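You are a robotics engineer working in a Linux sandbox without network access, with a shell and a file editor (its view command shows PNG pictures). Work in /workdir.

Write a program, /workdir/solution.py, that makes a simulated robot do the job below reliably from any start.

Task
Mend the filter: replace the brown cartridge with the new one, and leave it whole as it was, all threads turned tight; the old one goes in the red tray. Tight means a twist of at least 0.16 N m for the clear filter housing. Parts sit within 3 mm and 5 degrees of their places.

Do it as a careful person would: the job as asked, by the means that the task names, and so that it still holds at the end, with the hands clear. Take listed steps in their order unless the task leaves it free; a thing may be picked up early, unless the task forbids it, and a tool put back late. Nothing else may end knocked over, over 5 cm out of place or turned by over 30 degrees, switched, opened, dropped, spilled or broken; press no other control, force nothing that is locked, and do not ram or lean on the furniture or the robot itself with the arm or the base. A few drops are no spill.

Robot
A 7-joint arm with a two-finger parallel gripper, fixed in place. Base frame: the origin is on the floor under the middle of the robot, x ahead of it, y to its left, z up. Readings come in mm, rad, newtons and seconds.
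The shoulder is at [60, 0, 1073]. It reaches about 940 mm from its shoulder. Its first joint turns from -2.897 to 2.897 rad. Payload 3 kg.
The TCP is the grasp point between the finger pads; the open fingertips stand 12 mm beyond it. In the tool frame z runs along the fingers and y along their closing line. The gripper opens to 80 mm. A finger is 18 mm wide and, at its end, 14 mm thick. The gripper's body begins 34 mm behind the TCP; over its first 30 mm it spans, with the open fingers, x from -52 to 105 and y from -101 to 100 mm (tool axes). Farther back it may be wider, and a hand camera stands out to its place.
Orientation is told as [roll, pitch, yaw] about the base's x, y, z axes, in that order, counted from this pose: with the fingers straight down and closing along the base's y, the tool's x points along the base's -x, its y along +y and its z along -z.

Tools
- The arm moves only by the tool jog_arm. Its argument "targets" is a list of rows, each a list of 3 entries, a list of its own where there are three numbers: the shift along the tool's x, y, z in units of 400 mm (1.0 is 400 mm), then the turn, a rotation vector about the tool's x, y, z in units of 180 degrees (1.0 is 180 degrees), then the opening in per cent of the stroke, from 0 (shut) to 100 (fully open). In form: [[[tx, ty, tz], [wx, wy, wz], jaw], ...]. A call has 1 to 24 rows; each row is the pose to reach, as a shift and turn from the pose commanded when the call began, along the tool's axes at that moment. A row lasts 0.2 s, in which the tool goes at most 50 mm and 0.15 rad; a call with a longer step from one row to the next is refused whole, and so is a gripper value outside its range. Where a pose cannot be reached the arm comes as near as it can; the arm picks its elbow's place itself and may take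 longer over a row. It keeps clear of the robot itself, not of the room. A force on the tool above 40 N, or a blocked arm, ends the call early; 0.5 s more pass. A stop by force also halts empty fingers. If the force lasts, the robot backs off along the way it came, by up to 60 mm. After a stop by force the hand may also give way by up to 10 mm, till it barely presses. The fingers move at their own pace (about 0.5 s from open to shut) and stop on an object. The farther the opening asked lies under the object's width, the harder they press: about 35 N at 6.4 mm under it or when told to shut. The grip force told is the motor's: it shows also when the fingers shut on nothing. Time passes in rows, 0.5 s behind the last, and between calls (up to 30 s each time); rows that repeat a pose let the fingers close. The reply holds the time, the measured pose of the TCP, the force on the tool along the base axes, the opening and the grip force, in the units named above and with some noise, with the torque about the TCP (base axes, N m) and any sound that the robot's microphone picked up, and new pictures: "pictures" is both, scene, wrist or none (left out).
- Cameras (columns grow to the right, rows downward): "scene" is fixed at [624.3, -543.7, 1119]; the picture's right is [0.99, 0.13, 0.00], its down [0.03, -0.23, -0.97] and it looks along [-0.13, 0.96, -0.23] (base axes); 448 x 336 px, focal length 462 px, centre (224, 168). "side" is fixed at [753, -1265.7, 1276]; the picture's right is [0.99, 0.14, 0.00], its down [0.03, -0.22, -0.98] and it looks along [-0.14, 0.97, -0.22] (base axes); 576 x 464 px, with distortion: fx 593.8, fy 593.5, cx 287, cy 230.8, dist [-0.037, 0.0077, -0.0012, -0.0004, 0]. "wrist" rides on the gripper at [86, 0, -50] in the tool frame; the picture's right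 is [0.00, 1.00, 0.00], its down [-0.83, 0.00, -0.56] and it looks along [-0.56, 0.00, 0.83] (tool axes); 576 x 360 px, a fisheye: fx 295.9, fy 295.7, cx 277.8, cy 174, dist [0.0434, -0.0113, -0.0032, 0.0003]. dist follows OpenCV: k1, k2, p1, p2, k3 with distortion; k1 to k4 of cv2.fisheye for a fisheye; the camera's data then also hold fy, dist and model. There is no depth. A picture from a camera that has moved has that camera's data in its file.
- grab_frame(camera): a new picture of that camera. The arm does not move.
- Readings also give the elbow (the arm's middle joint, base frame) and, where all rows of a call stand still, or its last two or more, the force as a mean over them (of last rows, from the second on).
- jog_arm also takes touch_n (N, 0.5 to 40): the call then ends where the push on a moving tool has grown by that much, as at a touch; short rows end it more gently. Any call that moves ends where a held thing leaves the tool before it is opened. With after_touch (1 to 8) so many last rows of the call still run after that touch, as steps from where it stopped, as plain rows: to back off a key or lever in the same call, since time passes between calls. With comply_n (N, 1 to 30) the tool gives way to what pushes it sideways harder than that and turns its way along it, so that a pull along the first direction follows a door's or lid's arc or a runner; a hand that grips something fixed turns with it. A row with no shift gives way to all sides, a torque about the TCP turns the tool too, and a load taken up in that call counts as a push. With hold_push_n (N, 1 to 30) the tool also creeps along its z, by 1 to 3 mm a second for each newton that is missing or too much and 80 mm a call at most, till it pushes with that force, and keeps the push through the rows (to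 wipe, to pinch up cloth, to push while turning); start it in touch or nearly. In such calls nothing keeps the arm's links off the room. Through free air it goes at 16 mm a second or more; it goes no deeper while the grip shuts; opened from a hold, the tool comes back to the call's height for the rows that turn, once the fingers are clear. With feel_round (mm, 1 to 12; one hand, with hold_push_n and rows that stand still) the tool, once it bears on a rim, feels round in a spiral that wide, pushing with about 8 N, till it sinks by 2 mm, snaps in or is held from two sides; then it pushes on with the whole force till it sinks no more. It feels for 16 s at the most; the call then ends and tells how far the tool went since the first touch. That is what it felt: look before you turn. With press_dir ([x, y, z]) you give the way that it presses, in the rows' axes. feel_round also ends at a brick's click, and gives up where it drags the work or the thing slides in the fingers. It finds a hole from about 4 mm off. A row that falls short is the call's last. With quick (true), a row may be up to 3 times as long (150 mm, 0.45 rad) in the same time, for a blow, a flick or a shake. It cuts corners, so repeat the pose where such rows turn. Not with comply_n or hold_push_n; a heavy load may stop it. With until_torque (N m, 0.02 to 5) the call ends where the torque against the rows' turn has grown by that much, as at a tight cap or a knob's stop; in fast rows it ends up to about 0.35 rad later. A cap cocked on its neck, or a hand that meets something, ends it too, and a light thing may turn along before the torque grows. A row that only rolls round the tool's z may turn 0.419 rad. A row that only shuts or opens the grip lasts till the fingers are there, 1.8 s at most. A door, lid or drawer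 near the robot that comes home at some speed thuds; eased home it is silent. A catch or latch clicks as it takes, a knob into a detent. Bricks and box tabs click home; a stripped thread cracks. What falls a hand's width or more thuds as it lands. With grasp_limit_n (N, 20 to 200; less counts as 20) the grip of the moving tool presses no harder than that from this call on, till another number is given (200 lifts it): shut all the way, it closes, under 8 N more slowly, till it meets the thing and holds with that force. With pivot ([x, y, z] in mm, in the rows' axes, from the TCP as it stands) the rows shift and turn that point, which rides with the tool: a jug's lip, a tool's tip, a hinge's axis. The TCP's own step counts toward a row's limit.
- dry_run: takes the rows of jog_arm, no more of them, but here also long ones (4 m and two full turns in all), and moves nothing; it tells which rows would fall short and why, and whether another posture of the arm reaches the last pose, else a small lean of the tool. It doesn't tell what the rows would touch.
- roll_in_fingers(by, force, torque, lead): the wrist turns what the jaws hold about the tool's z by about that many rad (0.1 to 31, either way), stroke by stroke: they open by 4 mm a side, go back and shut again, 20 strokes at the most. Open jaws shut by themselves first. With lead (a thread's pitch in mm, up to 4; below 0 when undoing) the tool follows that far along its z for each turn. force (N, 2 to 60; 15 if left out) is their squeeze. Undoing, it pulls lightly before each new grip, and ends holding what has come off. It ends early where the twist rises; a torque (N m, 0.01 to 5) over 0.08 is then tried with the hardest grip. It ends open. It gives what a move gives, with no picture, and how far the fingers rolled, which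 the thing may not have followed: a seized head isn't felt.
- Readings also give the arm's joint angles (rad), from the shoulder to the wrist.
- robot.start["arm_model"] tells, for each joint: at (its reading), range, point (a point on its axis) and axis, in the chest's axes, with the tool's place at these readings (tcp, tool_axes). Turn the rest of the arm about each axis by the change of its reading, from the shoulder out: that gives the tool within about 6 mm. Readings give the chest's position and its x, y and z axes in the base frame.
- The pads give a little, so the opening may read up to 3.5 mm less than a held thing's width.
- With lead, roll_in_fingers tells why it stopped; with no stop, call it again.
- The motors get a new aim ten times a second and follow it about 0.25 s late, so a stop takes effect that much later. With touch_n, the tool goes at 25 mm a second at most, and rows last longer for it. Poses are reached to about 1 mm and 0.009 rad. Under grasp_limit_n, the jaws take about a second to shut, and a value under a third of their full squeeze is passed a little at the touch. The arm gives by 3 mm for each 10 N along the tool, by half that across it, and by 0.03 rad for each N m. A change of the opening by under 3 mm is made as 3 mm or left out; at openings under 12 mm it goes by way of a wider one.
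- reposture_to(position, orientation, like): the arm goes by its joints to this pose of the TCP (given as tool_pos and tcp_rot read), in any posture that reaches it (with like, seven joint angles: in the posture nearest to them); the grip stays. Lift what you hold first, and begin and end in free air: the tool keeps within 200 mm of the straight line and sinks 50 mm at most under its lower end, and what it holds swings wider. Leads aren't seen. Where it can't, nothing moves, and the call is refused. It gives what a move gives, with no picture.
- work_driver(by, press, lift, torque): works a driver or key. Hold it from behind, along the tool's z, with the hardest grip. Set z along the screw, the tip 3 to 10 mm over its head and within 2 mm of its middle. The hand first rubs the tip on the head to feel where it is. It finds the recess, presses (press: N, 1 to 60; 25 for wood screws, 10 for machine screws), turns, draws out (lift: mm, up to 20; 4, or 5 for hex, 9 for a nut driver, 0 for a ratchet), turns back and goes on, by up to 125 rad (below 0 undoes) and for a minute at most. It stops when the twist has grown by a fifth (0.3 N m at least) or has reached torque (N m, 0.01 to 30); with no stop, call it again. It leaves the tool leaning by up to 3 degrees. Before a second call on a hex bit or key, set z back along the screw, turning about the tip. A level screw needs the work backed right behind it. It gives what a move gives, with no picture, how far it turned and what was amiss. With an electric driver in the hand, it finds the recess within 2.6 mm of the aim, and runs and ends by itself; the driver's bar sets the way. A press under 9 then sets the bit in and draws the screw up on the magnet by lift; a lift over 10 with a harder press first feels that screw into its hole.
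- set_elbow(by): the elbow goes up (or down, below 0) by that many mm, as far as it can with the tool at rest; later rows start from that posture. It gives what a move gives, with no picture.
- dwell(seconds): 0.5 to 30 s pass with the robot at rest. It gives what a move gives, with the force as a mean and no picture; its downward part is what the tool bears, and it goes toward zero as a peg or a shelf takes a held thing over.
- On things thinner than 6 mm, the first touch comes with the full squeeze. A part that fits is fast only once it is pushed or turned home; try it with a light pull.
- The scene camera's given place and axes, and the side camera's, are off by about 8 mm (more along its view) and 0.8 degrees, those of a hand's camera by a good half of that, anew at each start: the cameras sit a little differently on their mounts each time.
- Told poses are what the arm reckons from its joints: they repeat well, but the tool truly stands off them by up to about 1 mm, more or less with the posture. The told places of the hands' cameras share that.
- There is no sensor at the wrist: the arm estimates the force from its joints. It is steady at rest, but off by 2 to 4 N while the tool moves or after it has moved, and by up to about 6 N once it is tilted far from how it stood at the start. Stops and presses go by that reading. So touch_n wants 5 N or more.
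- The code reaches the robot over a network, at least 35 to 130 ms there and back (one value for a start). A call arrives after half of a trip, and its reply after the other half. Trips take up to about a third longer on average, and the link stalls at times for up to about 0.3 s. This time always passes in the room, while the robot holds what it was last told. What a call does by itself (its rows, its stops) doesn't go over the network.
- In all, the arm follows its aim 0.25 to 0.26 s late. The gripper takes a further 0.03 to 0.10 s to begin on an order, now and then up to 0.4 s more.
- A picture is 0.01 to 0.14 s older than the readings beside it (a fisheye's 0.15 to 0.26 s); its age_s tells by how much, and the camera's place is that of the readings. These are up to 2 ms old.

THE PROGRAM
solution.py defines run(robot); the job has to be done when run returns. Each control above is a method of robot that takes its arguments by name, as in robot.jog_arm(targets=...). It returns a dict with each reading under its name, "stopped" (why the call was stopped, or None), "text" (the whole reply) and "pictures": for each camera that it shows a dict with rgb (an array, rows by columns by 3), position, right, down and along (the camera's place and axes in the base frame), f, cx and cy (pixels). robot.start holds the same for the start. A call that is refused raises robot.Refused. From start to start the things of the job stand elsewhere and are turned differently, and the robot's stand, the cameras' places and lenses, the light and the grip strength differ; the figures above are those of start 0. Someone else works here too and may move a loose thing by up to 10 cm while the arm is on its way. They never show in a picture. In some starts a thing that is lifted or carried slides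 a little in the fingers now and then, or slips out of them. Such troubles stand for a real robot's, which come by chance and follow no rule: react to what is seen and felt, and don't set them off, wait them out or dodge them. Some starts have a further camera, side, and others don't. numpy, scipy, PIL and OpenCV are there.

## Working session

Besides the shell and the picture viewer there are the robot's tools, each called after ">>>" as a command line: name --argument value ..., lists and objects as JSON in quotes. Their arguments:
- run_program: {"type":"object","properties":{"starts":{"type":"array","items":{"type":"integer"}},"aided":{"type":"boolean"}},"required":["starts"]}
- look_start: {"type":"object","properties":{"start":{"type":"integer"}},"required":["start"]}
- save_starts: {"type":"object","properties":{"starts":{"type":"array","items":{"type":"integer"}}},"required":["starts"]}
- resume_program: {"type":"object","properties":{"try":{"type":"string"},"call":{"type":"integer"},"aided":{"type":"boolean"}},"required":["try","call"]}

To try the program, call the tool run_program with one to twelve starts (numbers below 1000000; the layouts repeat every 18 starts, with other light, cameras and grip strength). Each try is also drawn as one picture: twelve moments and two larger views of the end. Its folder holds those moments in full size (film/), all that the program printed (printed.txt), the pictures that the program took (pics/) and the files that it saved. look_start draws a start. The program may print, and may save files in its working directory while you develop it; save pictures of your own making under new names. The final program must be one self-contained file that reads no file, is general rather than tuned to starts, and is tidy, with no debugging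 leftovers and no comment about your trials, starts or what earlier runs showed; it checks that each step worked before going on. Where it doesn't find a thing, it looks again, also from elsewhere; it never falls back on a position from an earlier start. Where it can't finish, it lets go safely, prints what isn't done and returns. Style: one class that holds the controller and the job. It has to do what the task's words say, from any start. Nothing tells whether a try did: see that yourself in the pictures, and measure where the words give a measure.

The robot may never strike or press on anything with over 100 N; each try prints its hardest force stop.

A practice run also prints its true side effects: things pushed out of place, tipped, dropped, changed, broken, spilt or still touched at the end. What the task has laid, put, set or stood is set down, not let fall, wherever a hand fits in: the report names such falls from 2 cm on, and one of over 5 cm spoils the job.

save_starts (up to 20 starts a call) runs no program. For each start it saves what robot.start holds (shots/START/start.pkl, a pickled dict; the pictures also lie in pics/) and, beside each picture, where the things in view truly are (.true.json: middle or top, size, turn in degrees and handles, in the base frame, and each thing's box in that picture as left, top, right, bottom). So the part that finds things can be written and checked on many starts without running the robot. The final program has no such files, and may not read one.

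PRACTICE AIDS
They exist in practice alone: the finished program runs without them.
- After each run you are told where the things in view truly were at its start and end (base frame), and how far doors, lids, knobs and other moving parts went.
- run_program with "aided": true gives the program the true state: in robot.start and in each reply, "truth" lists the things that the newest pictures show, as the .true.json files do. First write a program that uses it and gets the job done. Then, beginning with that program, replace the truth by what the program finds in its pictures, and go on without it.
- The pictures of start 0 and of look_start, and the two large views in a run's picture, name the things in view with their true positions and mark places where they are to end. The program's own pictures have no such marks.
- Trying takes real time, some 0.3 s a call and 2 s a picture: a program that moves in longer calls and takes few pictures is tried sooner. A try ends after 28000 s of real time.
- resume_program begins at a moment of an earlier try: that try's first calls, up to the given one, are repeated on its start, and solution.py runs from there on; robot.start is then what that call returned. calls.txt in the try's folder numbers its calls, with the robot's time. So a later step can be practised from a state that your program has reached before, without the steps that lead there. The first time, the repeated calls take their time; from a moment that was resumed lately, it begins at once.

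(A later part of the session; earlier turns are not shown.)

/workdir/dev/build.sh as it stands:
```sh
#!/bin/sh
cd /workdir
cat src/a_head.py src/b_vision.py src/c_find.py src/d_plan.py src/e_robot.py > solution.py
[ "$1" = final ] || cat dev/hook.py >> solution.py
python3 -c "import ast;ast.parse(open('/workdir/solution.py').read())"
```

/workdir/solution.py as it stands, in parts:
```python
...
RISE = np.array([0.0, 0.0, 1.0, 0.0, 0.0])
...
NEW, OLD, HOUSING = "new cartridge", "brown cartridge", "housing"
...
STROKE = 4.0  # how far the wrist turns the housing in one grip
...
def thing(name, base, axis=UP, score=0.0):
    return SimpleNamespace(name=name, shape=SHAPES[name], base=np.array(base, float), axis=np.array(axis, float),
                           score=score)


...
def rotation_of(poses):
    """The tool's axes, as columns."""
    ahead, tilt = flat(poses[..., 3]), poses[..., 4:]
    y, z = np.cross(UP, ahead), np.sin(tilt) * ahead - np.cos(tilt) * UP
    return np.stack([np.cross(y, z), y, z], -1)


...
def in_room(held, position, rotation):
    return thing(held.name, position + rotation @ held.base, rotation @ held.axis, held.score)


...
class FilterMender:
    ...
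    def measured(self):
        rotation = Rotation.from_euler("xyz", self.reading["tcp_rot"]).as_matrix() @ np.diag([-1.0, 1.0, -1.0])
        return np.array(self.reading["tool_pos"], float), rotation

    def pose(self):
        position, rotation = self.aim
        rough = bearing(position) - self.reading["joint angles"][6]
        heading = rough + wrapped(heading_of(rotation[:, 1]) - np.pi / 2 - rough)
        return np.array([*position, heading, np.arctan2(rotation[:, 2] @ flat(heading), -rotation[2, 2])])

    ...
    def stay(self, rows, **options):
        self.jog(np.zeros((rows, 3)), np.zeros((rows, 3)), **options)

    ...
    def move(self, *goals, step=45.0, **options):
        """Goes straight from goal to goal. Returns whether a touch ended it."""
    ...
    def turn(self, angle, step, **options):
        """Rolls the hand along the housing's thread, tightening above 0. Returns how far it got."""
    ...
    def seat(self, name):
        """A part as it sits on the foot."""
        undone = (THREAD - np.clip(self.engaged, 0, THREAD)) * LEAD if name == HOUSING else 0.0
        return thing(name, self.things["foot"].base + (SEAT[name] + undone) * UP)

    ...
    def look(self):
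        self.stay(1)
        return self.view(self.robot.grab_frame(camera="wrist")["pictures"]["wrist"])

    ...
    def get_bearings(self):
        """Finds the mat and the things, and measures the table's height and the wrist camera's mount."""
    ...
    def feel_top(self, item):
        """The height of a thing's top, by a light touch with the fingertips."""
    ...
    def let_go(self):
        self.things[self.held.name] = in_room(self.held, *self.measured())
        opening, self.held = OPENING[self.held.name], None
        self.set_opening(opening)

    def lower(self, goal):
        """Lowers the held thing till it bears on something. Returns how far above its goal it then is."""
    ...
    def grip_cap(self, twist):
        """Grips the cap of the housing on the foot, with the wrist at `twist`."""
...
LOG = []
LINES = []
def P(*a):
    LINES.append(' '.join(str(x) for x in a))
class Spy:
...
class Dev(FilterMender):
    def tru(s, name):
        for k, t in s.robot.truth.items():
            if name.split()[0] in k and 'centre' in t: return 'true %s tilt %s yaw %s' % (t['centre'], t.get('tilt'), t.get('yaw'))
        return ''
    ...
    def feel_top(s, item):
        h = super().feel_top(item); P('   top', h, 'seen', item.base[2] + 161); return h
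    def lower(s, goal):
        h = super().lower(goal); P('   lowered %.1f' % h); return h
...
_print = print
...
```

```bash
cd /workdir; grep -v "^  #" runs/020_start2/trace.txt | cut -c1-200 | head -50; echo; grep -v "^  #" runs/020_start9/trace.txt | cut -c1-200 | head -70
```

```text
> get_bearings cpu 0
> locate leaflet cpu 3
   note True p2 leaflet [696.06 765.01 857.01] [ 0.66 -0.75  0.  ] 0.96 
   top 899.0 seen 904.4498864280184
> locate leaflet cpu 6
   note True p5 leaflet [693.29 764.93 862.68] [ 0.66 -0.75  0.  ] 0.99 true [691.0, 761.0, 863.0] tilt 0 yaw -49.0
> locate tray cpu 7
   note True p5 tray [722.01 332.11 767.99] [0.7  0.71 0.  ] 1.00 true [721.0, 332.0, 753.0] tilt 0 yaw -45.0
> locate new cartridge cpu 7
   note True p5 new cartridge [470.36 682.62 789.45] [0. 0. 1.] 0.88 true [470.0, 681.0, 789.0] tilt 0 yaw -107.0
   mount [ 0.62  2.48 -1.54] [ 0.06 -0.1  -0.01] foot [577.25 470.83 738.  ] true [576.0, 470.0, 830.0] tilt 0 yaw -45.0
> tell_ends new cartridge cpu 10
   note True p6 new cartridge [471.15 681.27 789.46] [0. 0. 1.] 0.86 true [470.0, 681.0, 789.0] tilt 0 yaw -107.0
   ends new cartridge [471.15 681.27 789.46] [0. 0. 1.] 0.86 true [470.0, 681.0, 789.0] tilt 0 yaw -107.0
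> take_housing_off cpu 11
> approach housing -0.26 0.0 cpu 11
   note True p7 housing [577.18 470.77 829.6 ] [0. 0. 1.] 0.89 true [576.0, 470.0, 830.0] tilt 0 yaw -45.0
   note True p8 housing [576.92 470.65 829.62] [0. 0. 1.] 0.92 true [576.0, 470.0, 830.0] tilt 0 yaw -45.0
> carry cpu 11
   held p9 housing [ -0.21  -0.44 126.16] [ 0.  0. -1.] -> [  1.52   0.45 126.02] [ 0.  0. -1.] 0.71 [375.18 500.98 817.69] true [374.0, 500.0, 817.0] tilt 0 yaw -6.0
   lowered 0.5
   note True p10 housing [373.   500.89 799.49] [0. 0. 1.] 0.59 true [372.0, 501.0, 799.0] tilt 0 yaw -6.0
> bin_old cpu 11
> approach brown cartridge 0.74 0.0 cpu 12
   note True p11 brown cartridge [577.67 470.88 823.62] [0. 0. 1.] 0.96 true [577.0, 471.0, 823.0] tilt 0 yaw -45.0
   note True p12 brown cartridge [577.69 470.98 823.39] [0. 0. 1.] 0.99 true [577.0, 471.0, 823.0] tilt 0 yaw -45.0
> carry tray cpu 12
   held p13 brown cartridge [ 0.18  0.18 83.01] [-0. -0. -1.] -> [ 1.19 -0.04 80.23] [ 0.01 -0.01 -1.  ] 0.76 [721.01 330.55 840.57] true [721.0, 331.0, 838.0] tilt 1 yaw -46.0
   note True p13 tray [721.05 331.27 767.99] [0.71 0.71 0.  ] 1.00 true [721.0, 332.0, 753.0] tilt 0 yaw -45.0
   lowered 2.9
   note True p14 brown cartridge [722.14 332.28 793.48] [0. 0. 1.] 0.84 true [721.0, 332.0, 793.0] tilt 0 yaw -46.0
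> fit_part new cartridge cpu 12
> approach new cartridge 1.03 0.15 cpu 12
   note True p15 new cartridge [471.54 681.87 789.56] [0. 0. 1.] 0.94 true [470.0, 681.0, 789.0] tilt 0 yaw -106.0
   note True p16 new cartridge [471.55 681.79 789.57] [0. 0. 1.] 0.97 true [470.0, 681.0, 789.0] tilt 0 yaw -106.0
> carry foot cpu 12
   held p17 new cartridge [12.8  -0.26 81.43] [-0.15  0.   -0.99] -> [18.4   1.43 88.29] [-0.18 -0.03 -0.98] 0.76 [575.32 467.95 853.63] true [576.0, 470.0, 845.0] tilt 2 yaw -112.0
   note True p17 foot [577.92 471.19 764.86] [0. 0. 1.] 0.93 true [589.0, 465.0, 771.0] tilt 0 yaw -45.0
   lowered 28.4
   lowered 8.5
   note True p18 new cartridge [578.18 470.75 823.41] [0. 0. 1.] 0.84 true [577.0, 470.0, 823.0] tilt 0 yaw -113.0
> fit_part housing cpu 12
> approach housing 1.01 0.0 cpu 12
   note True p19 housing [372.81 500.72 799.66] [0. 0. 1.] 0.70 true [372.0, 501.0, 799.0] tilt 0 yaw -6.0
   note True p20 housing [372.82 500.32 799.62] [0. 0. 1.] 0.78 true [372.0, 501.0, 799.0] tilt 0 yaw -6.0
> carry foot cpu 13
!! Setback: the housing slipped out of the fingers.
> review cpu 13
   note True p23 foot [577.65 471.35 764.8 ] [0. 0. 1.] 0.91 true [589.0, 465.0, 771.0] tilt 0 yaw -45.0
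   note True p23 tray [722.24 332.46 768.03] [0.7  0.71 0.  ] 0.98 true [721.0, 332.0, 753.0] tilt 0 yaw -45.0

> get_bearings cpu 0
> locate leaflet cpu 3
   note True p2 leaflet [709.13 727.89 858.24] [ 0.77 -0.63  0.  ] 0.97 
   top 899.3 seen 906.7866821320068
> locate leaflet cpu 6
   note True p5 leaflet [711.86 737.74 862.66] [ 0.78 -0.63  0.  ] 0.95 true [711.0, 732.0, 863.0] tilt 0 yaw -39.0
> locate tray cpu 6
   note True p5 tray [648.95 332.11 768.26] [0.7  0.71 0.  ] 1.00 true [651.0, 332.0, 753.0] tilt 0 yaw -45.0
> locate new cartridge cpu 7
   note True p5 new cartridge [512.25 671.3  750.28] [0.7  0.72 0.01] 0.80 true [514.0, 671.0, 750.0] tilt 90 yaw -45.0
   mount [-0.79  5.3  -2.89] [-0.45 -0.11  0.11] foot [504.31 470.93 738.3 ] true [506.0, 470.0, 830.0] tilt 0 yaw -45.0
> tell_ends new cartridge cpu 11
   note True p6 new cartridge [511.47 670.02 750.34] [ 0.7   0.71 -0.01] 0.78 true [514.0, 671.0, 750.0] tilt 90 yaw -45.0
   ends new cartridge [511.47 670.02 750.34] [ 0.7   0.71 -0.01] 0.78 true [514.0, 671.0, 750.0] tilt 90 yaw -45.0
> stand_up new cartridge cpu 12
> approach new cartridge 3.94 -0.3 cpu 13
   note True p7 new cartridge [512.98 671.11 752.38] [0.7  0.71 0.  ] 0.96 true [514.0, 671.0, 750.0] tilt 90 yaw -45.0
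   note True p8 new cartridge [513.08 670.75 753.13] [ 0.7   0.71 -0.  ] 0.96 true [514.0, 671.0, 750.0] tilt 90 yaw -45.0
> carry cpu 13
   held p9 new cartridge [-35.67  -0.3   -8.69] [ 0.95 -0.    0.31] -> [-35.74   0.62 -10.87] [ 0.95 -0.    0.3 ] 0.87 [378.63 630.34 778.86] true [377.0, 630.0, 773.0] tilt 90 yaw 101.0
   lowered 4.7
   note True p10 new cartridge [376.92 624.57 761.23] [-0.98 -0.18  0.02] 0.95 true [378.0, 624.0, 758.0] tilt 90 yaw 101.0
> stand_up new cartridge cpu 14
> approach new cartridge 3.33 -0.8 cpu 14
!! Setback: the arm fell short of a pose.
> review cpu 14
!! Setback: the arm fell short of a pose.
> review cpu 14
!! Setback: the arm fell short of a pose.
> review cpu 15
!! Setback: the arm fell short of a pose.
> review cpu 15
!! Setback: the arm fell short of a pose.
> review cpu 15
!! Setback: the arm fell short of a pose.
> review cpu 15
!! Setback: the arm fell short of a pose.
!! The hand could not be taken clear: the arm fell short of a pose.
!! Not done: put the brown cartridge in the tray; fit the new cartridge; screw the housing on tight.
```

```bash
cd /workdir; grep -n "" runs/020_start9/trace.txt | sed -n '/stand_up new cartridge cpu 14/,$p' | cut -c1-260 | head -30; tail -30 runs/020_start9/calls.txt; echo; grep -n "" runs/020_start3/trace.txt | sed -n '/held p35/,$p' | cut -c1-220 | awk 'NR<32 || NR%12==0' | head -90
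```

```text
71:> stand_up new cartridge cpu 14
72:> approach new cartridge 3.33 -0.8 cpu 14
73:  #49 t93.0 n22  [376.0, 626.2, 933.0] [0.004, 0.461, 1.192] F [0.8, -1.5, 0.3] Tz 0.1 w 64.0 q7 -0.09  
74:!! Setback: the arm fell short of a pose.
75:> review cpu 14
76:  #50 t94.3 n3  [376.1, 626.2, 933.1] [0.004, 0.461, 1.19] F [0.6, -1.5, 0.1] Tz 0.1 w 79.9 q7 -0.09  
77:  #51 t95.5 n2  [375.0, 624.2, 952.7] [-0.005, 0.461, 1.187] F [-0.2, -1.1, -0.1] Tz 0.24 w 79.9 q7 -0.09  
78:  #52 t97.0 n16  [383.2, 612.1, 953.0] [0.0, 0.44, 1.197] F [0.5, -1.5, -0.2] Tz 0.09 w 79.9 q7 -0.12  
79:!! Setback: the arm fell short of a pose.
80:> review cpu 14
81:  #53 t98.1 n3  [383.2, 612.1, 953.0] [0.0, 0.438, 1.197] F [0.5, -1.5, -0.2] Tz 0.09 w 79.9 q7 -0.12  
82:  #54 t99.1 n2  [383.2, 612.1, 953.0] [0.0, 0.44, 1.197] F [0.5, -1.5, -0.2] Tz 0.08 w 79.9 q7 -0.12  
83:  #55 t100.1 n15  [384.4, 611.1, 954.1] [0.0, 0.438, 1.197] F [0.0, -0.4, 0.2] Tz 0.09 w 79.9 q7 -0.12  
84:!! Setback: the arm fell short of a pose.
85:> review cpu 15
86:  #56 t101.3 n3  [384.4, 611.1, 954.0] [0.0, 0.44, 1.197] F [0.0, -0.4, 0.1] Tz 0.1 w 79.9 q7 -0.12  
87:  #57 t102.3 n15  [385.5, 610.4, 954.2] [0.0, 0.44, 1.197] F [-0.1, 0.1, 0.2] Tz 0.1 w 79.9 q7 -0.12  
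88:!! Setback: the arm fell short of a pose.
89:> review cpu 15
90:  #58 t103.5 n3  [385.4, 610.4, 954.2] [0.0, 0.44, 1.197] F [0.0, 0.1, 0.2] Tz 0.09 w 79.9 q7 -0.12  
91:  #59 t104.5 n15  [385.4, 610.4, 954.2] [0.0, 0.44, 1.197] F [0.0, 0.2, 0.3] Tz 0.1 w 79.9 q7 -0.12  
92:!! Setback: the arm fell short of a pose.
93:> review cpu 15
94:  #60 t105.7 n3  [385.4, 610.4, 954.2] [0.0, 0.44, 1.197] F [0.0, 0.1, 0.2] Tz 0.1 w 79.9 q7 -0.12  
95:  #61 t106.7 n14  [386.9, 609.4, 954.1] [0.0, 0.44, 1.197] F [0.2, -0.4, -1.3] Tz 0.07 w 79.9 q7 -0.12  
96:!! Setback: the arm fell short of a pose.
97:> review cpu 15
98:  #62 t107.9 n3  [386.8, 609.5, 954.2] [0.0, 0.44, 1.197] F [0.1, -0.5, -1.3] Tz 0.08 w 79.9 q7 -0.12  
99:  #63 t108.9 n15  [388.1, 608.7, 954.2] [0.0, 0.44, 1.197] F [0.0, -0.7, -0.7] Tz 0.12 w 79.9 q7 -0.12  
100:!! Setback: the arm fell short of a pose.
36 70.9 s jog_arm
37 72.2 s jog_arm
38 77.3 s jog_arm
39 80.3 s jog_arm
40 81.1 s jog_arm
41 81.2 s grab_frame
42 82.2 s jog_arm
43 83.6 s jog_arm
44 85.2 s jog_arm
45 86.6 s jog_arm
46 88.0 s jog_arm
47 88.8 s jog_arm
48 89.0 s grab_frame
49 93.0 s jog_arm
50 94.3 s jog_arm
51 95.5 s jog_arm
52 97.0 s jog_arm
53 98.1 s jog_arm
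54 99.1 s jog_arm
55 100.1 s jog_arm
56 101.3 s jog_arm
57 102.3 s jog_arm
58 103.5 s jog_arm
59 104.5 s jog_arm
60 105.7 s jog_arm
61 106.7 s jog_arm
62 107.9 s jog_arm
63 108.9 s jog_arm
64 110.2 s jog_arm
65 111.3 s jog_arm

275:   held p35 housing [  0.32   0.35 125.96] [-0. -0. -1.] -> [ -3.58   2.84 124.69] [ 0.03 -0.02 -1.  ] 0.93 [610.82 435.5  964.46] true [611.0, 434.0, 963.0] tilt 0 yaw 158.0
276:   note True p35 foot [610.73 434.1  765.41] [0. 0. 1.] 0.87 true [623.0, 429.0, 771.0] tilt 0 yaw -45.0
277:  #193 t319.7 n2  [613.2, 432.5, 1018.6] [-0.002, 0.029, 0.915] F [0.7, 0.1, -0.7] Tz -0.14 w 57.5 q7 -0.31  
278:  #194 t324.6 n22 {'touch_n': 7} [613.4, 432.3, 932.4] [-0.002, 0.03, 0.916] F [1.0, -0.1, -0.3] Tz 0.01 w 57.5 q7 -0.31  
279:  #195 t327.0 n9 {'touch_n': 7} [613.3, 432.7, 901.4] [-0.002, 0.03, 0.916] F [0.3, 0.4, -0.1] Tz -0.23 w 57.5 q7 -0.31  
280:  #196 t328.8 n13 {'touch_n': 6} [613.5, 433.0, 898.9] [-0.002, 0.03, 0.916] F [0.4, -1.1, 0.3] Tz -0.16 w 57.5 q7 -0.31 stopped in row 6: the force on the tool changed by as much a 
281:   lowered 5.0
282:  #197 t330.1 n3  [613.5, 433.0, 898.9] [-0.002, 0.03, 0.916] F [0.6, -0.9, 0.0] Tz -0.18 w 79.7 q7 -0.31  
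283:  #198 t331.5 n4  [613.2, 432.5, 953.5] [0.003, 0.035, 0.916] F [1.7, -1.5, -0.4] Tz -0.06 w 79.7 q7 -0.31  
284:  #199 t332.3 n1  [613.2, 432.5, 953.4] [0.003, 0.035, 0.916] F [1.8, -1.6, -0.6] Tz -0.06 w 79.7 q7 -0.31  
285:  #200 pic 36
286:   note True p36 housing [609.49 430.45 839.05] [0. 0. 1.] 0.83 true [611.0, 435.0, 829.0] tilt 0 yaw 155.0
287:> screw_housing_on cpu 24
288:> approach housing 3.67 0.0 cpu 24
289:  #201 t337.4 n22  [610.9, 434.5, 950.5] [0.005, 0.003, -2.988] F [0.4, -0.7, 0.5] Tz -0.16 w 79.7 q7 -2.53  
290:  #202 t338.8 n4  [611.5, 433.8, 950.5] [-0.002, 0.003, -2.614] F [1.3, -0.5, -0.8] Tz -0.09 w 79.7 q7 -2.88  
291:  #203 t339.5 n1  [611.5, 433.9, 950.4] [-0.002, 0.003, -2.616] F [1.5, -0.7, -0.8] Tz -0.09 w 79.7 q7 -2.88  
292:  #204 pic 37
293:   note True p37 housing [613.36 435.61 838.81] [0. 0. 1.] 0.72 true [611.0, 435.0, 829.0] tilt 0 yaw 155.0
294:  #205 t340.6 n2  [613.5, 435.8, 935.4] [-0.002, 0.0, -2.614] F [0.4, -0.1, 0.9] Tz -0.02 w 79.7 q7 -2.88  
295:  #206 t343.2 n10 {'touch_n': 9} [612.8, 435.3, 894.8] [-0.002, 0.0, -2.616] F [0.7, -0.3, 1.5] Tz -0.02 w 79.7 q7 -2.88  
296:  #207 t343.9 n1  [612.9, 435.4, 895.1] [-0.002, 0.0, -2.616] F [0.7, -0.2, 1.6] Tz -0.01 w 79.7 q7 -2.88  
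297:  #208 pic 38
298:   note True p38 housing [613.16 435.81 838.59] [0. 0. 1.] 0.81 true [611.0, 435.0, 829.0] tilt 0 yaw 155.0
299:  #209 t345.1 n2 {'touch_n': 9} [612.8, 435.4, 895.1] [-0.002, 0.0, -2.616] F [0.6, -0.3, 1.6] Tz -0.02 w 79.7 q7 -2.88  
300:  #210 t346.0 n2  [611.1, 434.5, 895.3] [-0.002, 0.0, -2.614] F [0.5, 0.1, 0.3] Tz 0.07 w 79.7 q7 -2.88  
301:  #211 t347.4 n3  [611.3, 434.5, 895.6] [0.007, 0.0, -2.615] F [0.5, 0.1, -0.5] Tz 0.03 w 56.7 q7 -2.88  
302:  #212 t352.4 n22 {'until_torque': 0.4} [611.2, 434.9, 895.6] [0.005, -0.002, -0.337] F [1.4, 0.7, 2.6] Tz -0.04 w 56.7 q7 0.82  
303:  #213 t354.1 n3  [611.2, 434.8, 895.6] [0.005, -0.003, -0.34] F [1.2, -1.1, -1.7] Tz -0.1 w 79.7 q7 0.82  
304:  #214 t356.9 n11  [611.5, 434.9, 893.5] [0.005, 0.0, -2.599] F [1.1, -0.8, -0.1] Tz 0.0 w 79.7 q7 -2.88  
305:  #215 t357.9 n2  [610.6, 434.2, 893.3] [0.003, -0.002, -2.625] F [0.9, -1.1, 0.3] Tz 0.03 w 79.7 q7 -2.85  
310:  #220 t370.2 n2  [611.1, 434.7, 891.3] [0.002, -0.002, -2.613] F [0.1, -0.2, -0.8] Tz -0.07 w 79.9 q7 -2.87  
322:  #232 t401.3 n12 {'until_torque': 0.4} [611.3, 434.4, 887.3] [-0.003, -0.002, 1.627] F [0.8, 1.0, 1.6] Tz -0.03 w 57.5 q7 -0.97  
334:  #244 t412.9 n2  [610.8, 434.6, 887.1] [-0.003, 0.0, 1.276] F [1.6, 0.0, 0.6] Tz 0.03 w 57.5 q7 -0.64  
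346:  #256 t424.5 n2  [611.4, 434.3, 887.1] [-0.004, -0.002, 0.916] F [0.8, -1.2, 2.7] Tz -0.05 w 57.5 q7 -0.31  
358:  #268 t436.0 n2  [610.8, 434.5, 887.1] [-0.004, -0.002, 0.553] F [0.5, -0.6, 2.4] Tz -0.08 w 57.5 q7 0.03  
370:  #280 t447.6 n2  [611.7, 433.8, 887.1] [0.0, -0.004, 0.192] F [1.7, -1.0, 2.9] Tz 0.03 w 57.5 q7 0.35  
382:  #292 t459.7 n2  [611.6, 434.4, 887.1] [-0.002, -0.003, -0.171] F [1.8, -0.9, 4.7] Tz 0.08 w 57.5 q7 0.69  
394:  #304 t474.0 n2  [612.0, 434.0, 885.6] [-0.002, 0.0, -2.705] F [0.5, -1.1, -0.9] Tz 0.04 w 57.5 q7 -2.76  
406:  #316 t485.6 n2  [611.8, 434.0, 885.7] [-0.005, 0.002, -3.066] F [0.1, 0.0, 0.2] Tz 0.0 w 57.5 q7 -2.43  
418:  #328 t497.2 n2  [611.5, 434.1, 885.6] [0.002, 0.002, 2.855] F [0.5, -0.3, -1.1] Tz -0.03 w 57.5 q7 -2.09  
430:  #340 t508.8 n2  [611.6, 434.2, 885.6] [0.002, 0.0, 2.498] F [0.0, -0.9, -0.6] Tz -0.17 w 57.5 q7 -1.77  
442:  #352 t520.4 n2  [611.4, 434.1, 885.5] [0.003, 0.002, 2.135] F [0.2, -0.5, -0.5] Tz 0.09 w 57.5 q7 -1.44  
454:  #364 t532.1 n2  [611.4, 434.1, 885.7] [0.002, 0.0, 1.775] F [1.3, -0.3, -0.6] Tz 0.05 w 57.5 q7 -1.10  
466:  #376 t543.7 n2  [611.4, 434.2, 885.6] [0.004, 0.002, 1.417] F [1.4, 0.1, -0.9] Tz -0.06 w 57.5 q7 -0.77  
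478:  #388 t555.3 n2  [611.6, 434.1, 885.6] [0.004, -0.002, 1.054] F [1.5, 1.2, 0.0] Tz -0.02 w 57.5 q7 -0.45  
490:  #400 t567.1 n2  [611.4, 434.2, 885.5] [0.003, -0.002, 0.693] F [1.2, -0.4, -0.5] Tz 0.02 w 57.5 q7 -0.12  
502:  #412 t578.6 n2  [611.5, 433.9, 885.6] [0.005, -0.002, 0.33] F [1.0, -1.4, -0.6] Tz -0.12 w 57.5 q7 0.22  
514:  #424 t590.4 n2  [611.6, 434.1, 885.5] [0.004, -0.002, -0.03] F [-0.5, -1.5, -0.7] Tz -0.06 w 57.5 q7 0.56  
526:  #436 t604.2 n11  [611.4, 434.7, 886.3] [0.002, 0.0, -2.613] F [0.6, -0.1, -0.9] Tz -0.08 w 79.9 q7 -2.85  
538:  #448 t616.2 n2  [611.8, 434.1, 886.3] [0.002, 0.0, -2.92] F [0.9, 1.0, -1.8] Tz -0.1 w 57.0 q7 -2.57  
550:  #460 t627.8 n2  [611.9, 434.1, 886.3] [0.002, -0.002, 3.005] F [1.3, -0.2, -1.0] Tz -0.19 w 57.0 q7 -2.23  
562:  #472 t639.3 n2  [611.9, 434.2, 886.3] [0.002, -0.002, 2.642] F [0.5, 0.1, 0.2] Tz -0.12 w 57.0 q7 -1.90  
574:  #484 t650.9 n2  [612.0, 434.2, 886.3] [0.0, -0.002, 2.285] F [-0.5, -0.5, -0.8] Tz -0.11 w 57.0 q7 -1.57  
586:  #496 t662.5 n2  [611.9, 434.2, 886.3] [0.0, -0.002, 1.925] F [0.6, 1.0, -1.6] Tz 0.07 w 57.0 q7 -1.25  
598:  #508 t674.1 n2  [611.8, 434.0, 886.3] [0.0, -0.004, 1.565] F [-0.9, 0.1, -0.3] Tz -0.02 w 56.7 q7 -0.92  
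610:  #520 t685.7 n2  [611.8, 434.0, 886.3] [0.002, -0.004, 1.203] F [0.5, 0.1, -0.3] Tz -0.12 w 56.7 q7 -0.58  
622:  #532 t697.5 n2  [611.7, 434.1, 886.3] [0.002, -0.004, 0.841] F [0.8, 1.2, -0.1] Tz -0.14 w 56.7 q7 -0.24  
634:  #544 t709.4 n2  [611.8, 434.0, 886.3] [0.002, -0.001, 0.484] F [0.5, -0.6, -1.3] Tz -0.15 w 56.7 q7 0.09  
646:  #556 t721.0 n2  [611.8, 433.9, 886.4] [0.002, 0.002, 0.122] F [1.8, -0.1, -0.6] Tz 0.03 w 56.7 q7 0.41  
658:  #568 t732.6 n2  [612.0, 433.8, 886.5] [0.002, 0.004, -0.236] F [0.0, -0.6, -0.7] Tz -0.02 w 56.7 q7 0.74  
670:  #577 t741.7 n2  [611.3, 433.0, 927.0] [-0.002, -0.005, -0.337] F [-0.3, -0.9, -1.1] Tz -0.09 w 79.9 q7 0.85  
682:  #588 t758.5 n3  [612.5, 434.3, 888.5] [-0.006, -0.002, -0.332] F [1.9, 0.3, -1.7] Tz 0.07 w 57.5 q7 0.83  
694:  #600 t783.4 n3  [612.6, 433.6, 894.1] [-0.002, 0.0, -2.618] F [0.6, -0.8, -1.2] Tz 0.08 w 79.4 q7 -2.84  
706:  #611 pic 41
718:> carry cpu 26
730:  #630 t835.6 n9  [441.1, 467.5, 1133.1] [0.004, 0.071, 0.288] F [0.6, -2.0, -1.8] Tz -0.04 w 79.9 q7 0.60  
742:  #634 t850.5 n1  [474.7, 459.3, 1077.6] [-0.001, 0.069, 1.28] F [-0.4, 1.0, -1.3] Tz -0.05 w 79.9 q7 -0.37  
754:  #644 pic 49
```

```bash
cd /workdir; sed -n '668,735p' runs/020_start3/trace.txt | cut -c1-230; cat runs/020_start3/printed.txt | tail; ls runs/020_start3 runs/020_start3/film
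```

```text
  #576 pic 39
   note True p39 housing [611.51 433.74 829.88] [0. 0. 1.] 0.90 true [612.0, 434.0, 829.0] tilt 0 yaw -6.0
  #577 t741.7 n2  [611.3, 433.0, 927.0] [-0.002, -0.005, -0.337] F [-0.3, -0.9, -1.1] Tz -0.09 w 79.9 q7 0.85  
  #578 t744.2 n10 {'touch_n': 9} [611.4, 433.8, 886.4] [0.005, 0.0, -0.337] F [0.1, -1.0, 1.0] Tz 0.08 w 79.9 q7 0.84  
  #579 t745.0 n1  [611.4, 433.7, 886.4] [0.005, 0.0, -0.337] F [0.0, -1.0, 0.8] Tz 0.07 w 79.9 q7 0.84  
  #580 pic 40
   note True p40 housing [611.33 433.6  830.  ] [0. 0. 1.] 0.95 true [612.0, 434.0, 829.0] tilt 0 yaw -6.0
  #581 t746.1 n2 {'touch_n': 9} [611.4, 433.8, 886.4] [0.005, 0.0, -0.337] F [0.0, -1.2, 0.8] Tz 0.06 w 79.9 q7 0.84  
  #582 t747.1 n2  [612.3, 434.0, 886.3] [-0.003, 0.002, -0.33] F [-0.1, -1.8, 0.0] Tz 0.14 w 79.9 q7 0.83  
  #583 t748.5 n3  [612.3, 434.0, 886.4] [-0.003, 0.002, -0.33] F [0.2, -1.4, 0.0] Tz 0.14 w 56.7 q7 0.83  
  #584 t752.0 n15  [612.2, 433.6, 888.2] [-0.006, 0.002, -2.613] F [1.0, 1.1, -0.8] Tz -0.11 w 56.7 q7 -2.85  
  #585 t753.4 n3  [612.2, 433.7, 888.2] [0.003, 0.0, -2.613] F [0.2, 0.7, -0.7] Tz -0.12 w 79.9 q7 -2.85  
  #586 t756.2 n11  [612.7, 434.1, 888.6] [0.002, 0.004, -0.339] F [2.1, 0.6, -1.1] Tz -0.01 w 79.9 q7 0.83  
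  #587 t757.1 n2  [612.5, 434.4, 888.5] [-0.007, -0.002, -0.332] F [2.0, 0.5, -1.6] Tz 0.08 w 79.9 q7 0.83  
  #588 t758.5 n3  [612.5, 434.3, 888.5] [-0.006, -0.002, -0.332] F [1.9, 0.3, -1.7] Tz 0.07 w 57.5 q7 0.83  
  #589 t762.0 n15  [612.4, 434.3, 889.9] [0.002, -0.007, -2.615] F [-0.9, -0.8, -1.5] Tz 0.03 w 57.5 q7 -2.85  
  #590 t763.4 n3  [612.3, 434.0, 890.0] [0.003, 0.002, -2.615] F [-0.1, -0.9, -1.0] Tz -0.05 w 79.9 q7 -2.84  
  #591 t766.2 n11  [612.4, 433.7, 890.9] [-0.002, 0.0, -0.339] F [0.8, -0.7, -0.7] Tz -0.05 w 79.9 q7 0.85  
  #592 t767.1 n2  [612.5, 433.5, 889.9] [-0.002, 0.0, -0.334] F [0.1, -1.1, -1.0] Tz -0.11 w 79.9 q7 0.84  
  #593 t768.5 n3  [612.5, 433.6, 889.9] [-0.003, 0.0, -0.334] F [0.0, -1.0, -1.2] Tz -0.11 w 57.8 q7 0.84  
  #594 t772.1 n15  [612.9, 433.8, 891.8] [-0.007, -0.005, -2.611] F [-1.7, -0.1, -1.8] Tz 0.04 w 57.8 q7 -2.85  
  #595 t773.4 n3  [612.7, 433.9, 891.9] [0.004, 0.001, -2.611] F [0.5, -0.9, -1.5] Tz 0.06 w 79.7 q7 -2.84  
  #596 t776.2 n11  [613.0, 434.2, 892.2] [0.002, 0.0, -0.342] F [1.5, -1.0, -1.4] Tz -0.18 w 79.7 q7 0.85  
  #597 t777.1 n2  [611.9, 434.0, 891.9] [0.002, 0.0, -0.333] F [2.0, -0.2, -0.5] Tz -0.07 w 79.7 q7 0.84  
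  #598 t778.5 n3  [612.1, 433.2, 891.9] [0.002, 0.002, -0.331] F [1.5, 0.7, -0.1] Tz -0.02 w 57.5 q7 0.84  
  #599 t782.1 n15  [612.2, 433.4, 893.6] [-0.004, 0.0, -2.618] F [-0.5, -0.1, -0.9] Tz 0.13 w 57.5 q7 -2.84  
  #600 t783.4 n3  [612.6, 433.6, 894.1] [-0.002, 0.0, -2.618] F [0.6, -0.8, -1.2] Tz 0.08 w 79.4 q7 -2.84  
  #601 t786.2 n11  [612.0, 434.0, 893.8] [0.005, -0.002, -0.344] F [1.0, -0.1, -2.6] Tz 0.06 w 79.4 q7 0.85  
  #602 t787.2 n2  [612.4, 433.6, 894.2] [-0.004, -0.002, -0.33] F [0.6, 0.0, -2.0] Tz 0.0 w 79.4 q7 0.84  
  #603 t788.5 n3  [612.3, 433.6, 894.2] [-0.002, -0.002, -0.33] F [0.8, -0.1, -2.1] Tz 0.0 w 57.0 q7 0.84  
  #604 t791.9 n14  [612.4, 433.9, 895.4] [-0.002, -0.002, -2.763] F [-0.7, 1.4, -1.2] Tz 0.07 w 57.0 q7 -2.72  
  #605 t793.8 n10 {'touch_n': 7} [611.5, 434.0, 900.9] [-0.002, 0.002, -2.763] F [1.1, -0.1, -3.3] Tz -0.03 w 57.0 q7 -2.72 stopped in row 6: the force on the tool changed by as much a 
  #606 t794.7 n2  [611.8, 434.1, 900.9] [0.0, -0.002, -2.77] F [-5.5, -2.9, 6.0] Tz -0.02 w 57.0 q7 -2.71  
  #607 t796.5 n3  [612.7, 434.5, 901.1] [0.0, 0.0, -2.77] F [0.1, 0.7, -1.6] Tz -0.06 w 79.9 q7 -2.71  
> approach housing -0.33 0.0 cpu 26
  #608 t801.5 n22  [613.2, 432.5, 927.8] [0.0, 0.007, 0.946] F [2.5, -1.2, -1.6] Tz 0.0 w 79.9 q7 -0.32  
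  #609 t804.8 n14  [612.8, 433.6, 949.4] [-0.002, 0.0, -0.333] F [-0.1, 0.7, -1.2] Tz 0.02 w 79.9 q7 0.87  
  #610 t805.6 n1  [612.8, 433.5, 949.3] [-0.002, 0.0, -0.333] F [0.1, 0.7, -1.4] Tz 0.01 w 79.9 q7 0.87  
  #611 pic 41
   note True p41 housing [611.11 433.42 837.62] [0. 0. 1.] 0.91 true [611.0, 434.0, 839.0] tilt 0 yaw 52.0
  #612 t806.7 n2  [611.6, 433.3, 934.4] [-0.002, 0.0, -0.333] F [1.0, -1.1, -1.5] Tz 0.01 w 79.9 q7 0.87  
  #613 t809.3 n10 {'touch_n': 9} [611.2, 433.4, 893.6] [-0.002, 0.0, -0.333] F [1.3, -0.9, 0.9] Tz 0.05 w 79.9 q7 0.86  
  #614 t810.0 n1  [611.2, 433.5, 893.9] [-0.002, 0.0, -0.333] F [1.2, -1.0, 0.8] Tz 0.04 w 79.9 q7 0.86  
  #615 pic 42
   note True p42 housing [611.37 433.54 837.41] [0. 0. 1.] 0.93 true [611.0, 434.0, 839.0] tilt 0 yaw 52.0
  #616 t811.1 n2 {'touch_n': 9} [611.2, 433.5, 893.8] [-0.002, 0.0, -0.332] F [1.4, -0.9, 0.7] Tz 0.03 w 79.9 q7 0.86  
  #617 t812.1 n2  [612.0, 433.7, 893.8] [-0.002, 0.0, -0.333] F [0.6, -1.5, 1.0] Tz 0.03 w 79.9 q7 0.86  
  #618 t813.5 n3  [612.1, 433.8, 893.9] [-0.002, 0.0, -0.333] F [0.6, -1.7, 0.7] Tz 0.02 w 57.5 q7 0.86  
  #619 t817.0 n15  [612.6, 434.1, 895.6] [0.003, 0.0, -2.62] F [0.7, -1.1, -1.0] Tz 0.0 w 57.5 q7 -2.82  
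  #620 t819.6 n10 {'touch_n': 7} [612.2, 434.3, 903.7] [0.0, 0.0, -2.618] F [2.3, -0.1, -2.9] Tz 0.03 w 57.5 q7 -2.83  
> carry cpu 26
  #621 t821.2 n18  [611.5, 433.2, 1018.4] [-0.002, -0.002, -2.618] F [1.0, -0.7, -2.5] Tz -0.06 w 0.0 q7 -2.86 stopped in row 4: the held thing left the tool; the commande 
!! Setback: the housing slipped out of the fingers.
> review cpu 26
  #622 t822.6 n3  [611.6, 433.2, 1018.6] [-0.002, 0.0, -2.618] F [0.5, -0.7, -2.0] Tz -0.02 w 24.0 q7 -2.86  
  #623 t827.7 n22  [602.9, 312.4, 1133.9] [0.002, 0.064, 1.412] F [0.9, -1.0, -0.3] Tz -0.08 w 79.9 q7 -0.84  
  #624 t828.9 n3  [603.0, 304.8, 1133.5] [-0.002, 0.07, 1.283] F [1.2, 1.6, -1.6] Tz 0.04 w 79.9 q7 -0.73  
  #625 t829.6 n1  [603.0, 304.9, 1133.4] [-0.002, 0.07, 1.284] F [1.2, 1.5, -1.8] Tz 0.04 w 79.9 q7 -0.73  
  #626 pic 43
  #627 t832.2 n9  [514.6, 379.2, 1133.4] [-0.002, 0.075, 0.787] F [0.3, 0.3, -0.8] Tz 0.07 w 79.9 q7 -0.07  
  #628 t833.0 n1  [514.7, 379.1, 1133.5] [-0.002, 0.075, 0.787] F [0.4, 0.2, -1.1] Tz 0.09 w 79.9 q7 -0.07  
  #629 pic 44
  #630 t835.6 n9  [441.1, 467.5, 1133.1] [0.004, 0.071, 0.288] F [0.6, -2.0, -1.8] Tz -0.04 w 79.9 q7 0.60  
  #631 t836.5 n1  [441.1, 467.4, 1133.4] [0.004, 0.071, 0.288] F [0.2, -1.8, -1.3] Tz -0.03 w 79.9 q7 0.60  
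  #632 pic 45
   note True p45 foot [612.28 432.11 765.23] [0. 0. 1.] 0.77 true [601.0, 440.0, 771.0] tilt 0 yaw 127.0
   note True p45 tray [756.27 294.73 768.53] [0.71 0.71 0.  ] 0.98 true [757.0, 297.0, 753.0] tilt 0 yaw -45.0
   note False p45 new cartridge [601.64 433.2  824.07] [0. 0. 1.] 0.12 true [612.0, 433.0, 823.0] tilt 0 yaw -130.0
Setback: stopped in row 7: the held thing left the tool; the commanded pose is now the measured one.
Setback: the housing slipped out of the fingers.
Setback: the housing slipped out of the fingers.
Not done: fit the new cartridge; screw the housing on tight.
END t=878 calls=651 pics=52 cpu=44
runs/020_start3:
calls.txt
film
film.png
log.pkl
pics
printed.txt
solution.py
trace.txt

runs/020_start3/film:
00_0s.png
01_41s.png
02_69s.png
03_105s.png
04_149s.png
05_225s.png
06_279s.png
07_391s.png
08_536s.png
09_696s.png
10_772s.png
11_878s.png
```

```bash
cd /workdir/dev; cat show.py | head -30; python3 show.py 020_start3 39 40 41 42
```

```text
from lib import *
run=sys.argv[1]; L=load(run); ims=[]
for k in sys.argv[2:]:
    l=L[int(k)]; v=mkview(l,l['cast'],l['mount'])
    items=[thing(n,*p) for n,p in l['things'].items() if n not in('mat','leaflet') and not(l['held'] and l['held'][0]==n)]
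    if l['held']:
        a=l['arm']; R=Rotation.from_euler('xyz',a['tcp_rot']).as_matrix()@DOWN
        items.append(thing(l['held'][0],a['tool_pos']+R@l['held'][1],R@l['held'][2]))
    im=draw(v,items,1.5,mask=False); cv2.putText(im,'p'+k,(5,25),0,0.8,(0,255,255),2); ims.append(im)
while len(ims)%2: ims.append(0*ims[0])
cv2.imwrite('/workdir/dev/m.png',np.vstack([np.hstack(ims[i:i+2]) for i in range(0,len(ims),2)]))
```

View /workdir/dev/m.png

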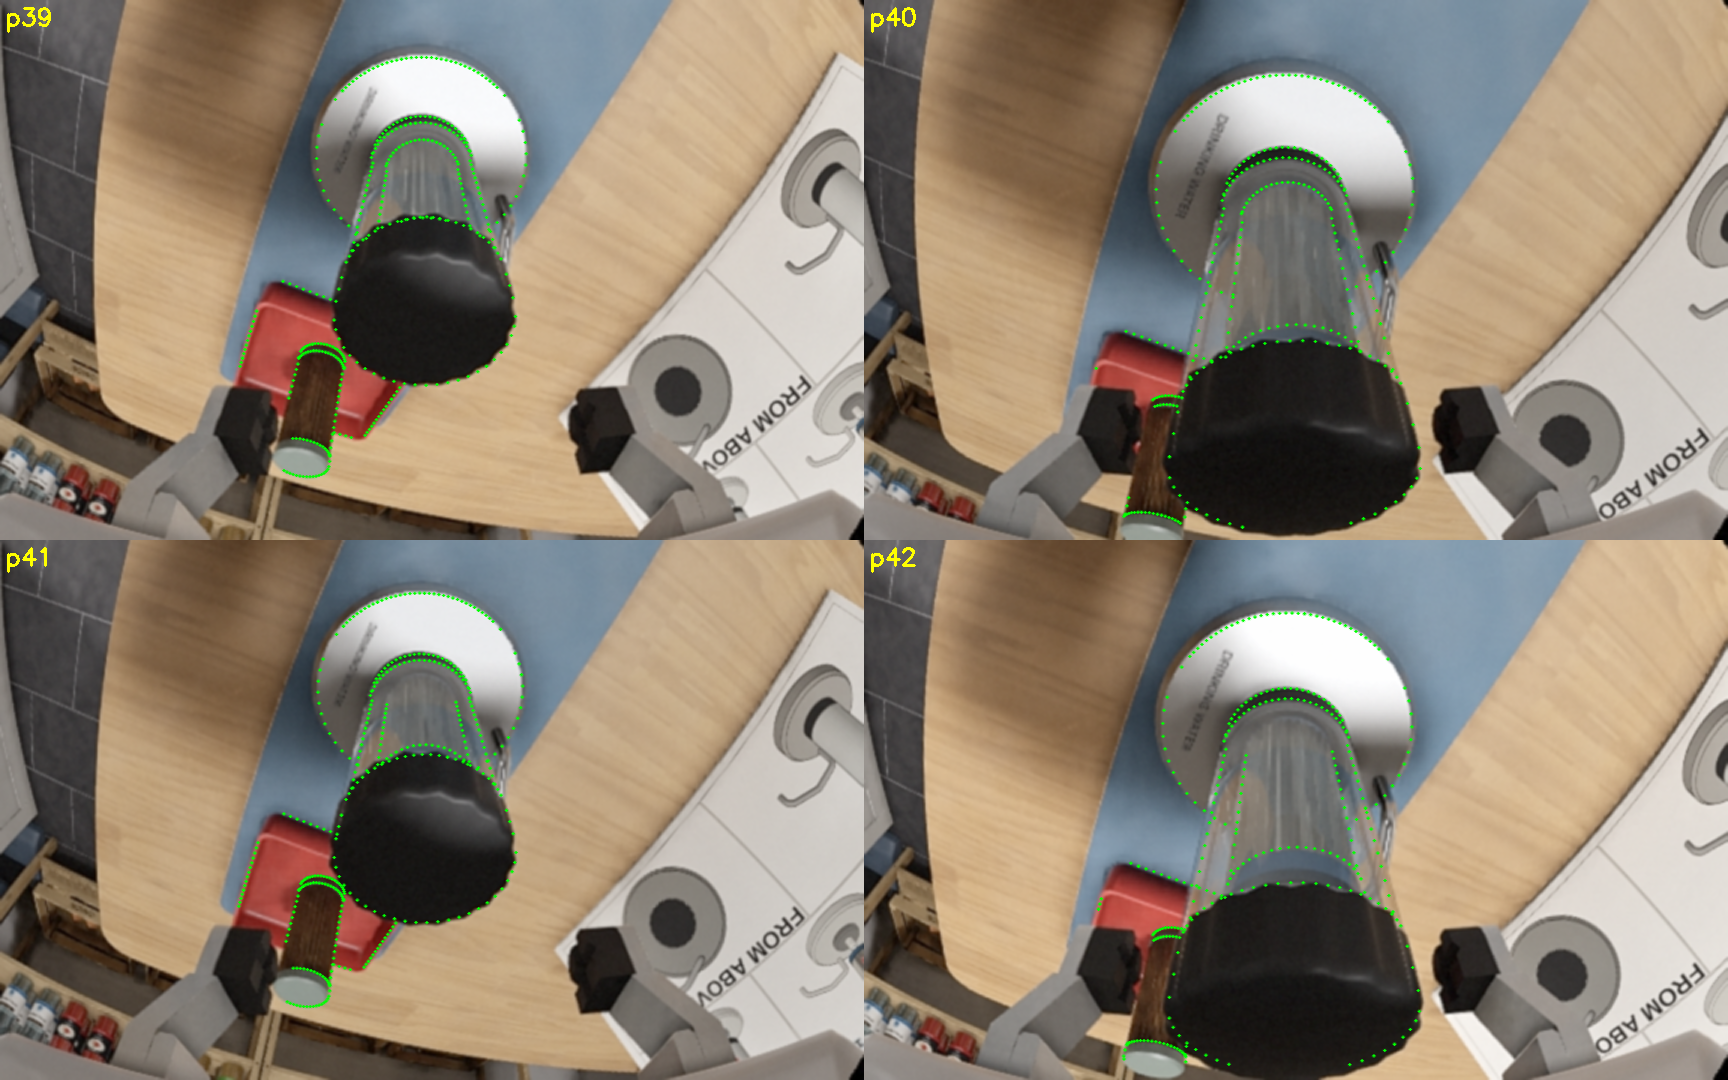

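```bash
cd /workdir; cat > dev/exp1.py <<'EOF'

def experiment(s):
    def mean(tag):
        r = s.robot.dwell(seconds=1.0); s.reading = r
        P('   ', tag, 'z', r['tool_pos'][2], 'mean', r.get('mean force'), 'w', r['grip_width'])
    def truth(tag):
        s.look(); P('   ', tag, s.tru('housing'), [ (k, t['centre'], t.get('yaw')) for k, t in s.robot.truth.items() if 'filter' in k and 'housing' not in k])
    s.get_bearings()
    s.grip_cap(-1.0); g = s.pose(); mean('gripped')
    for h in (1.5, 3, 4.5, 6, 8):
        s.move(g + h * RISE, step=1); mean('lift %.1f' % h)
    truth('lifted')
    s.move(g, step=1); mean('down'); truth('down')
    s.let_go()
    while s.engaged > 1.6:
        s.grip_cap(-1.0); s.turn(-min(STROKE, s.engaged - 1.5), 0.3); s.let_go()
    s.grip_cap(-1.0)
    for k in range(6):
        g = s.pose(); mean('eng %.2f' % s.engaged)
        t = s.move(g + 5 * RISE, step=1, touch_n=7); mean('  pulled touch=%s' % t)
        if k in (2, 5): truth('pulled')
        s.move(g, step=1)
        s.turn(-0.5, 0.3)
    g = s.pose(); s.move(g + 16 * RISE, step=2); truth('free'); mean('free')
    top = s.pose(); goal = s.seat(HOUSING); R = s.aim[1]
    for ax, off, tilt in ((0, 0, 0), (0, 2, 0), (0, 3.2, 0), (0, -3.2, 0), (1, 3.2, 0), (1, -4.2, 0), (0, 0, 0.03), (0, 0, -0.05)):
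        p = top.copy(); p[:3] += off * R[:, ax]
        if tilt:
            p[4] += tilt; p[:3] += (rotation_of(top) - rotation_of(p)) @ s.held.base
        s.move(p); h = s.lower(goal); P('  ==', ax, off, tilt, 'height %.1f' % h); mean('low')
        if h > 1.8:
            s.stay(2, hold_push_n=8, feel_round=5, press_dir=(-s.aim[1][2]).tolist()); P(s.reading['text'][:700]); mean('felt')
            P('     now', s.measured()[0] - top[:3])
        q = s.pose(); t = s.move(q + 14 * RISE, step=1, touch_n=7); mean('  pulled touch=%s' % t)
        if t:
            s.move(q); s.turn(-0.4, 0.3); s.turn(0.0001, 0.3); q = s.pose(); t = s.move(q + 14 * RISE, step=1, touch_n=7); mean('  pulled again touch=%s' % t)
            if t: return
        s.move(top)
    truth('before drop')
    p = top.copy(); p[2] -= in_room(s.held, *s.measured()).base[2] - goal.base[2] - 6
    s.move(p); s.let_go(); truth('dropped from 6')
    s.move(s.pose() + 45 * RISE, step=25); s.feel_top(thing('closed filter', s.things['foot'].base))
def run(robot):
    spy = Spy(robot); m = Dev(spy); spy.m = m
    try:
        experiment(m)
    except Exception:
        P(traceback.format_exc()); _print(traceback.format_exc()[-700:])
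    open('trace.txt', 'w').write('\n'.join(LINES) + '\n')
    pickle.dump(LOG, open('log.pkl', 'wb'))
EOF
sh dev/build.sh; cat dev/exp1.py >> solution.py
```

```text
(no output)
```

>>> run_program --starts '[4]' --aided true

```text
start 4: the program ran to its end; ended at 342 s after 196 calls; force stops 0; side effects: none; picture: runs/021_start4/film.png
truly, at the start (base frame, mm): new cartridge middle [383.0, 599.0, 789.0], turned 90.0 degrees; clear filter housing middle [470.0, 435.0, 830.0], turned -45.0 degrees; brown cartridge middle [470.0, 435.0, 823.0], turned -45.0 degrees; red tray top [615.0, 297.0, 742.0], turned -45.0 degrees
truly, at the end (base frame, mm): new cartridge middle [382.0, 599.0, 789.0], turned 90.0 degrees; clear filter housing middle [470.0, 433.0, 839.0], turned 38.0 degrees; brown cartridge middle [470.0, 433.0, 823.0], turned 7.0 degrees; red tray top [615.0, 297.0, 742.0], turned -45.0 degrees; filter foot middle [483.0, 439.0, 771.0], turned 7.0 degrees; blue filter mat middle [474.0, 438.0, 734.0], turned -45.0 degrees; red tray middle [615.0, 297.0, 753.0], turned -45.0 degrees; tap filter leaflet middle [601.0, 754.0, 863.0], turned -35.0 degrees
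```

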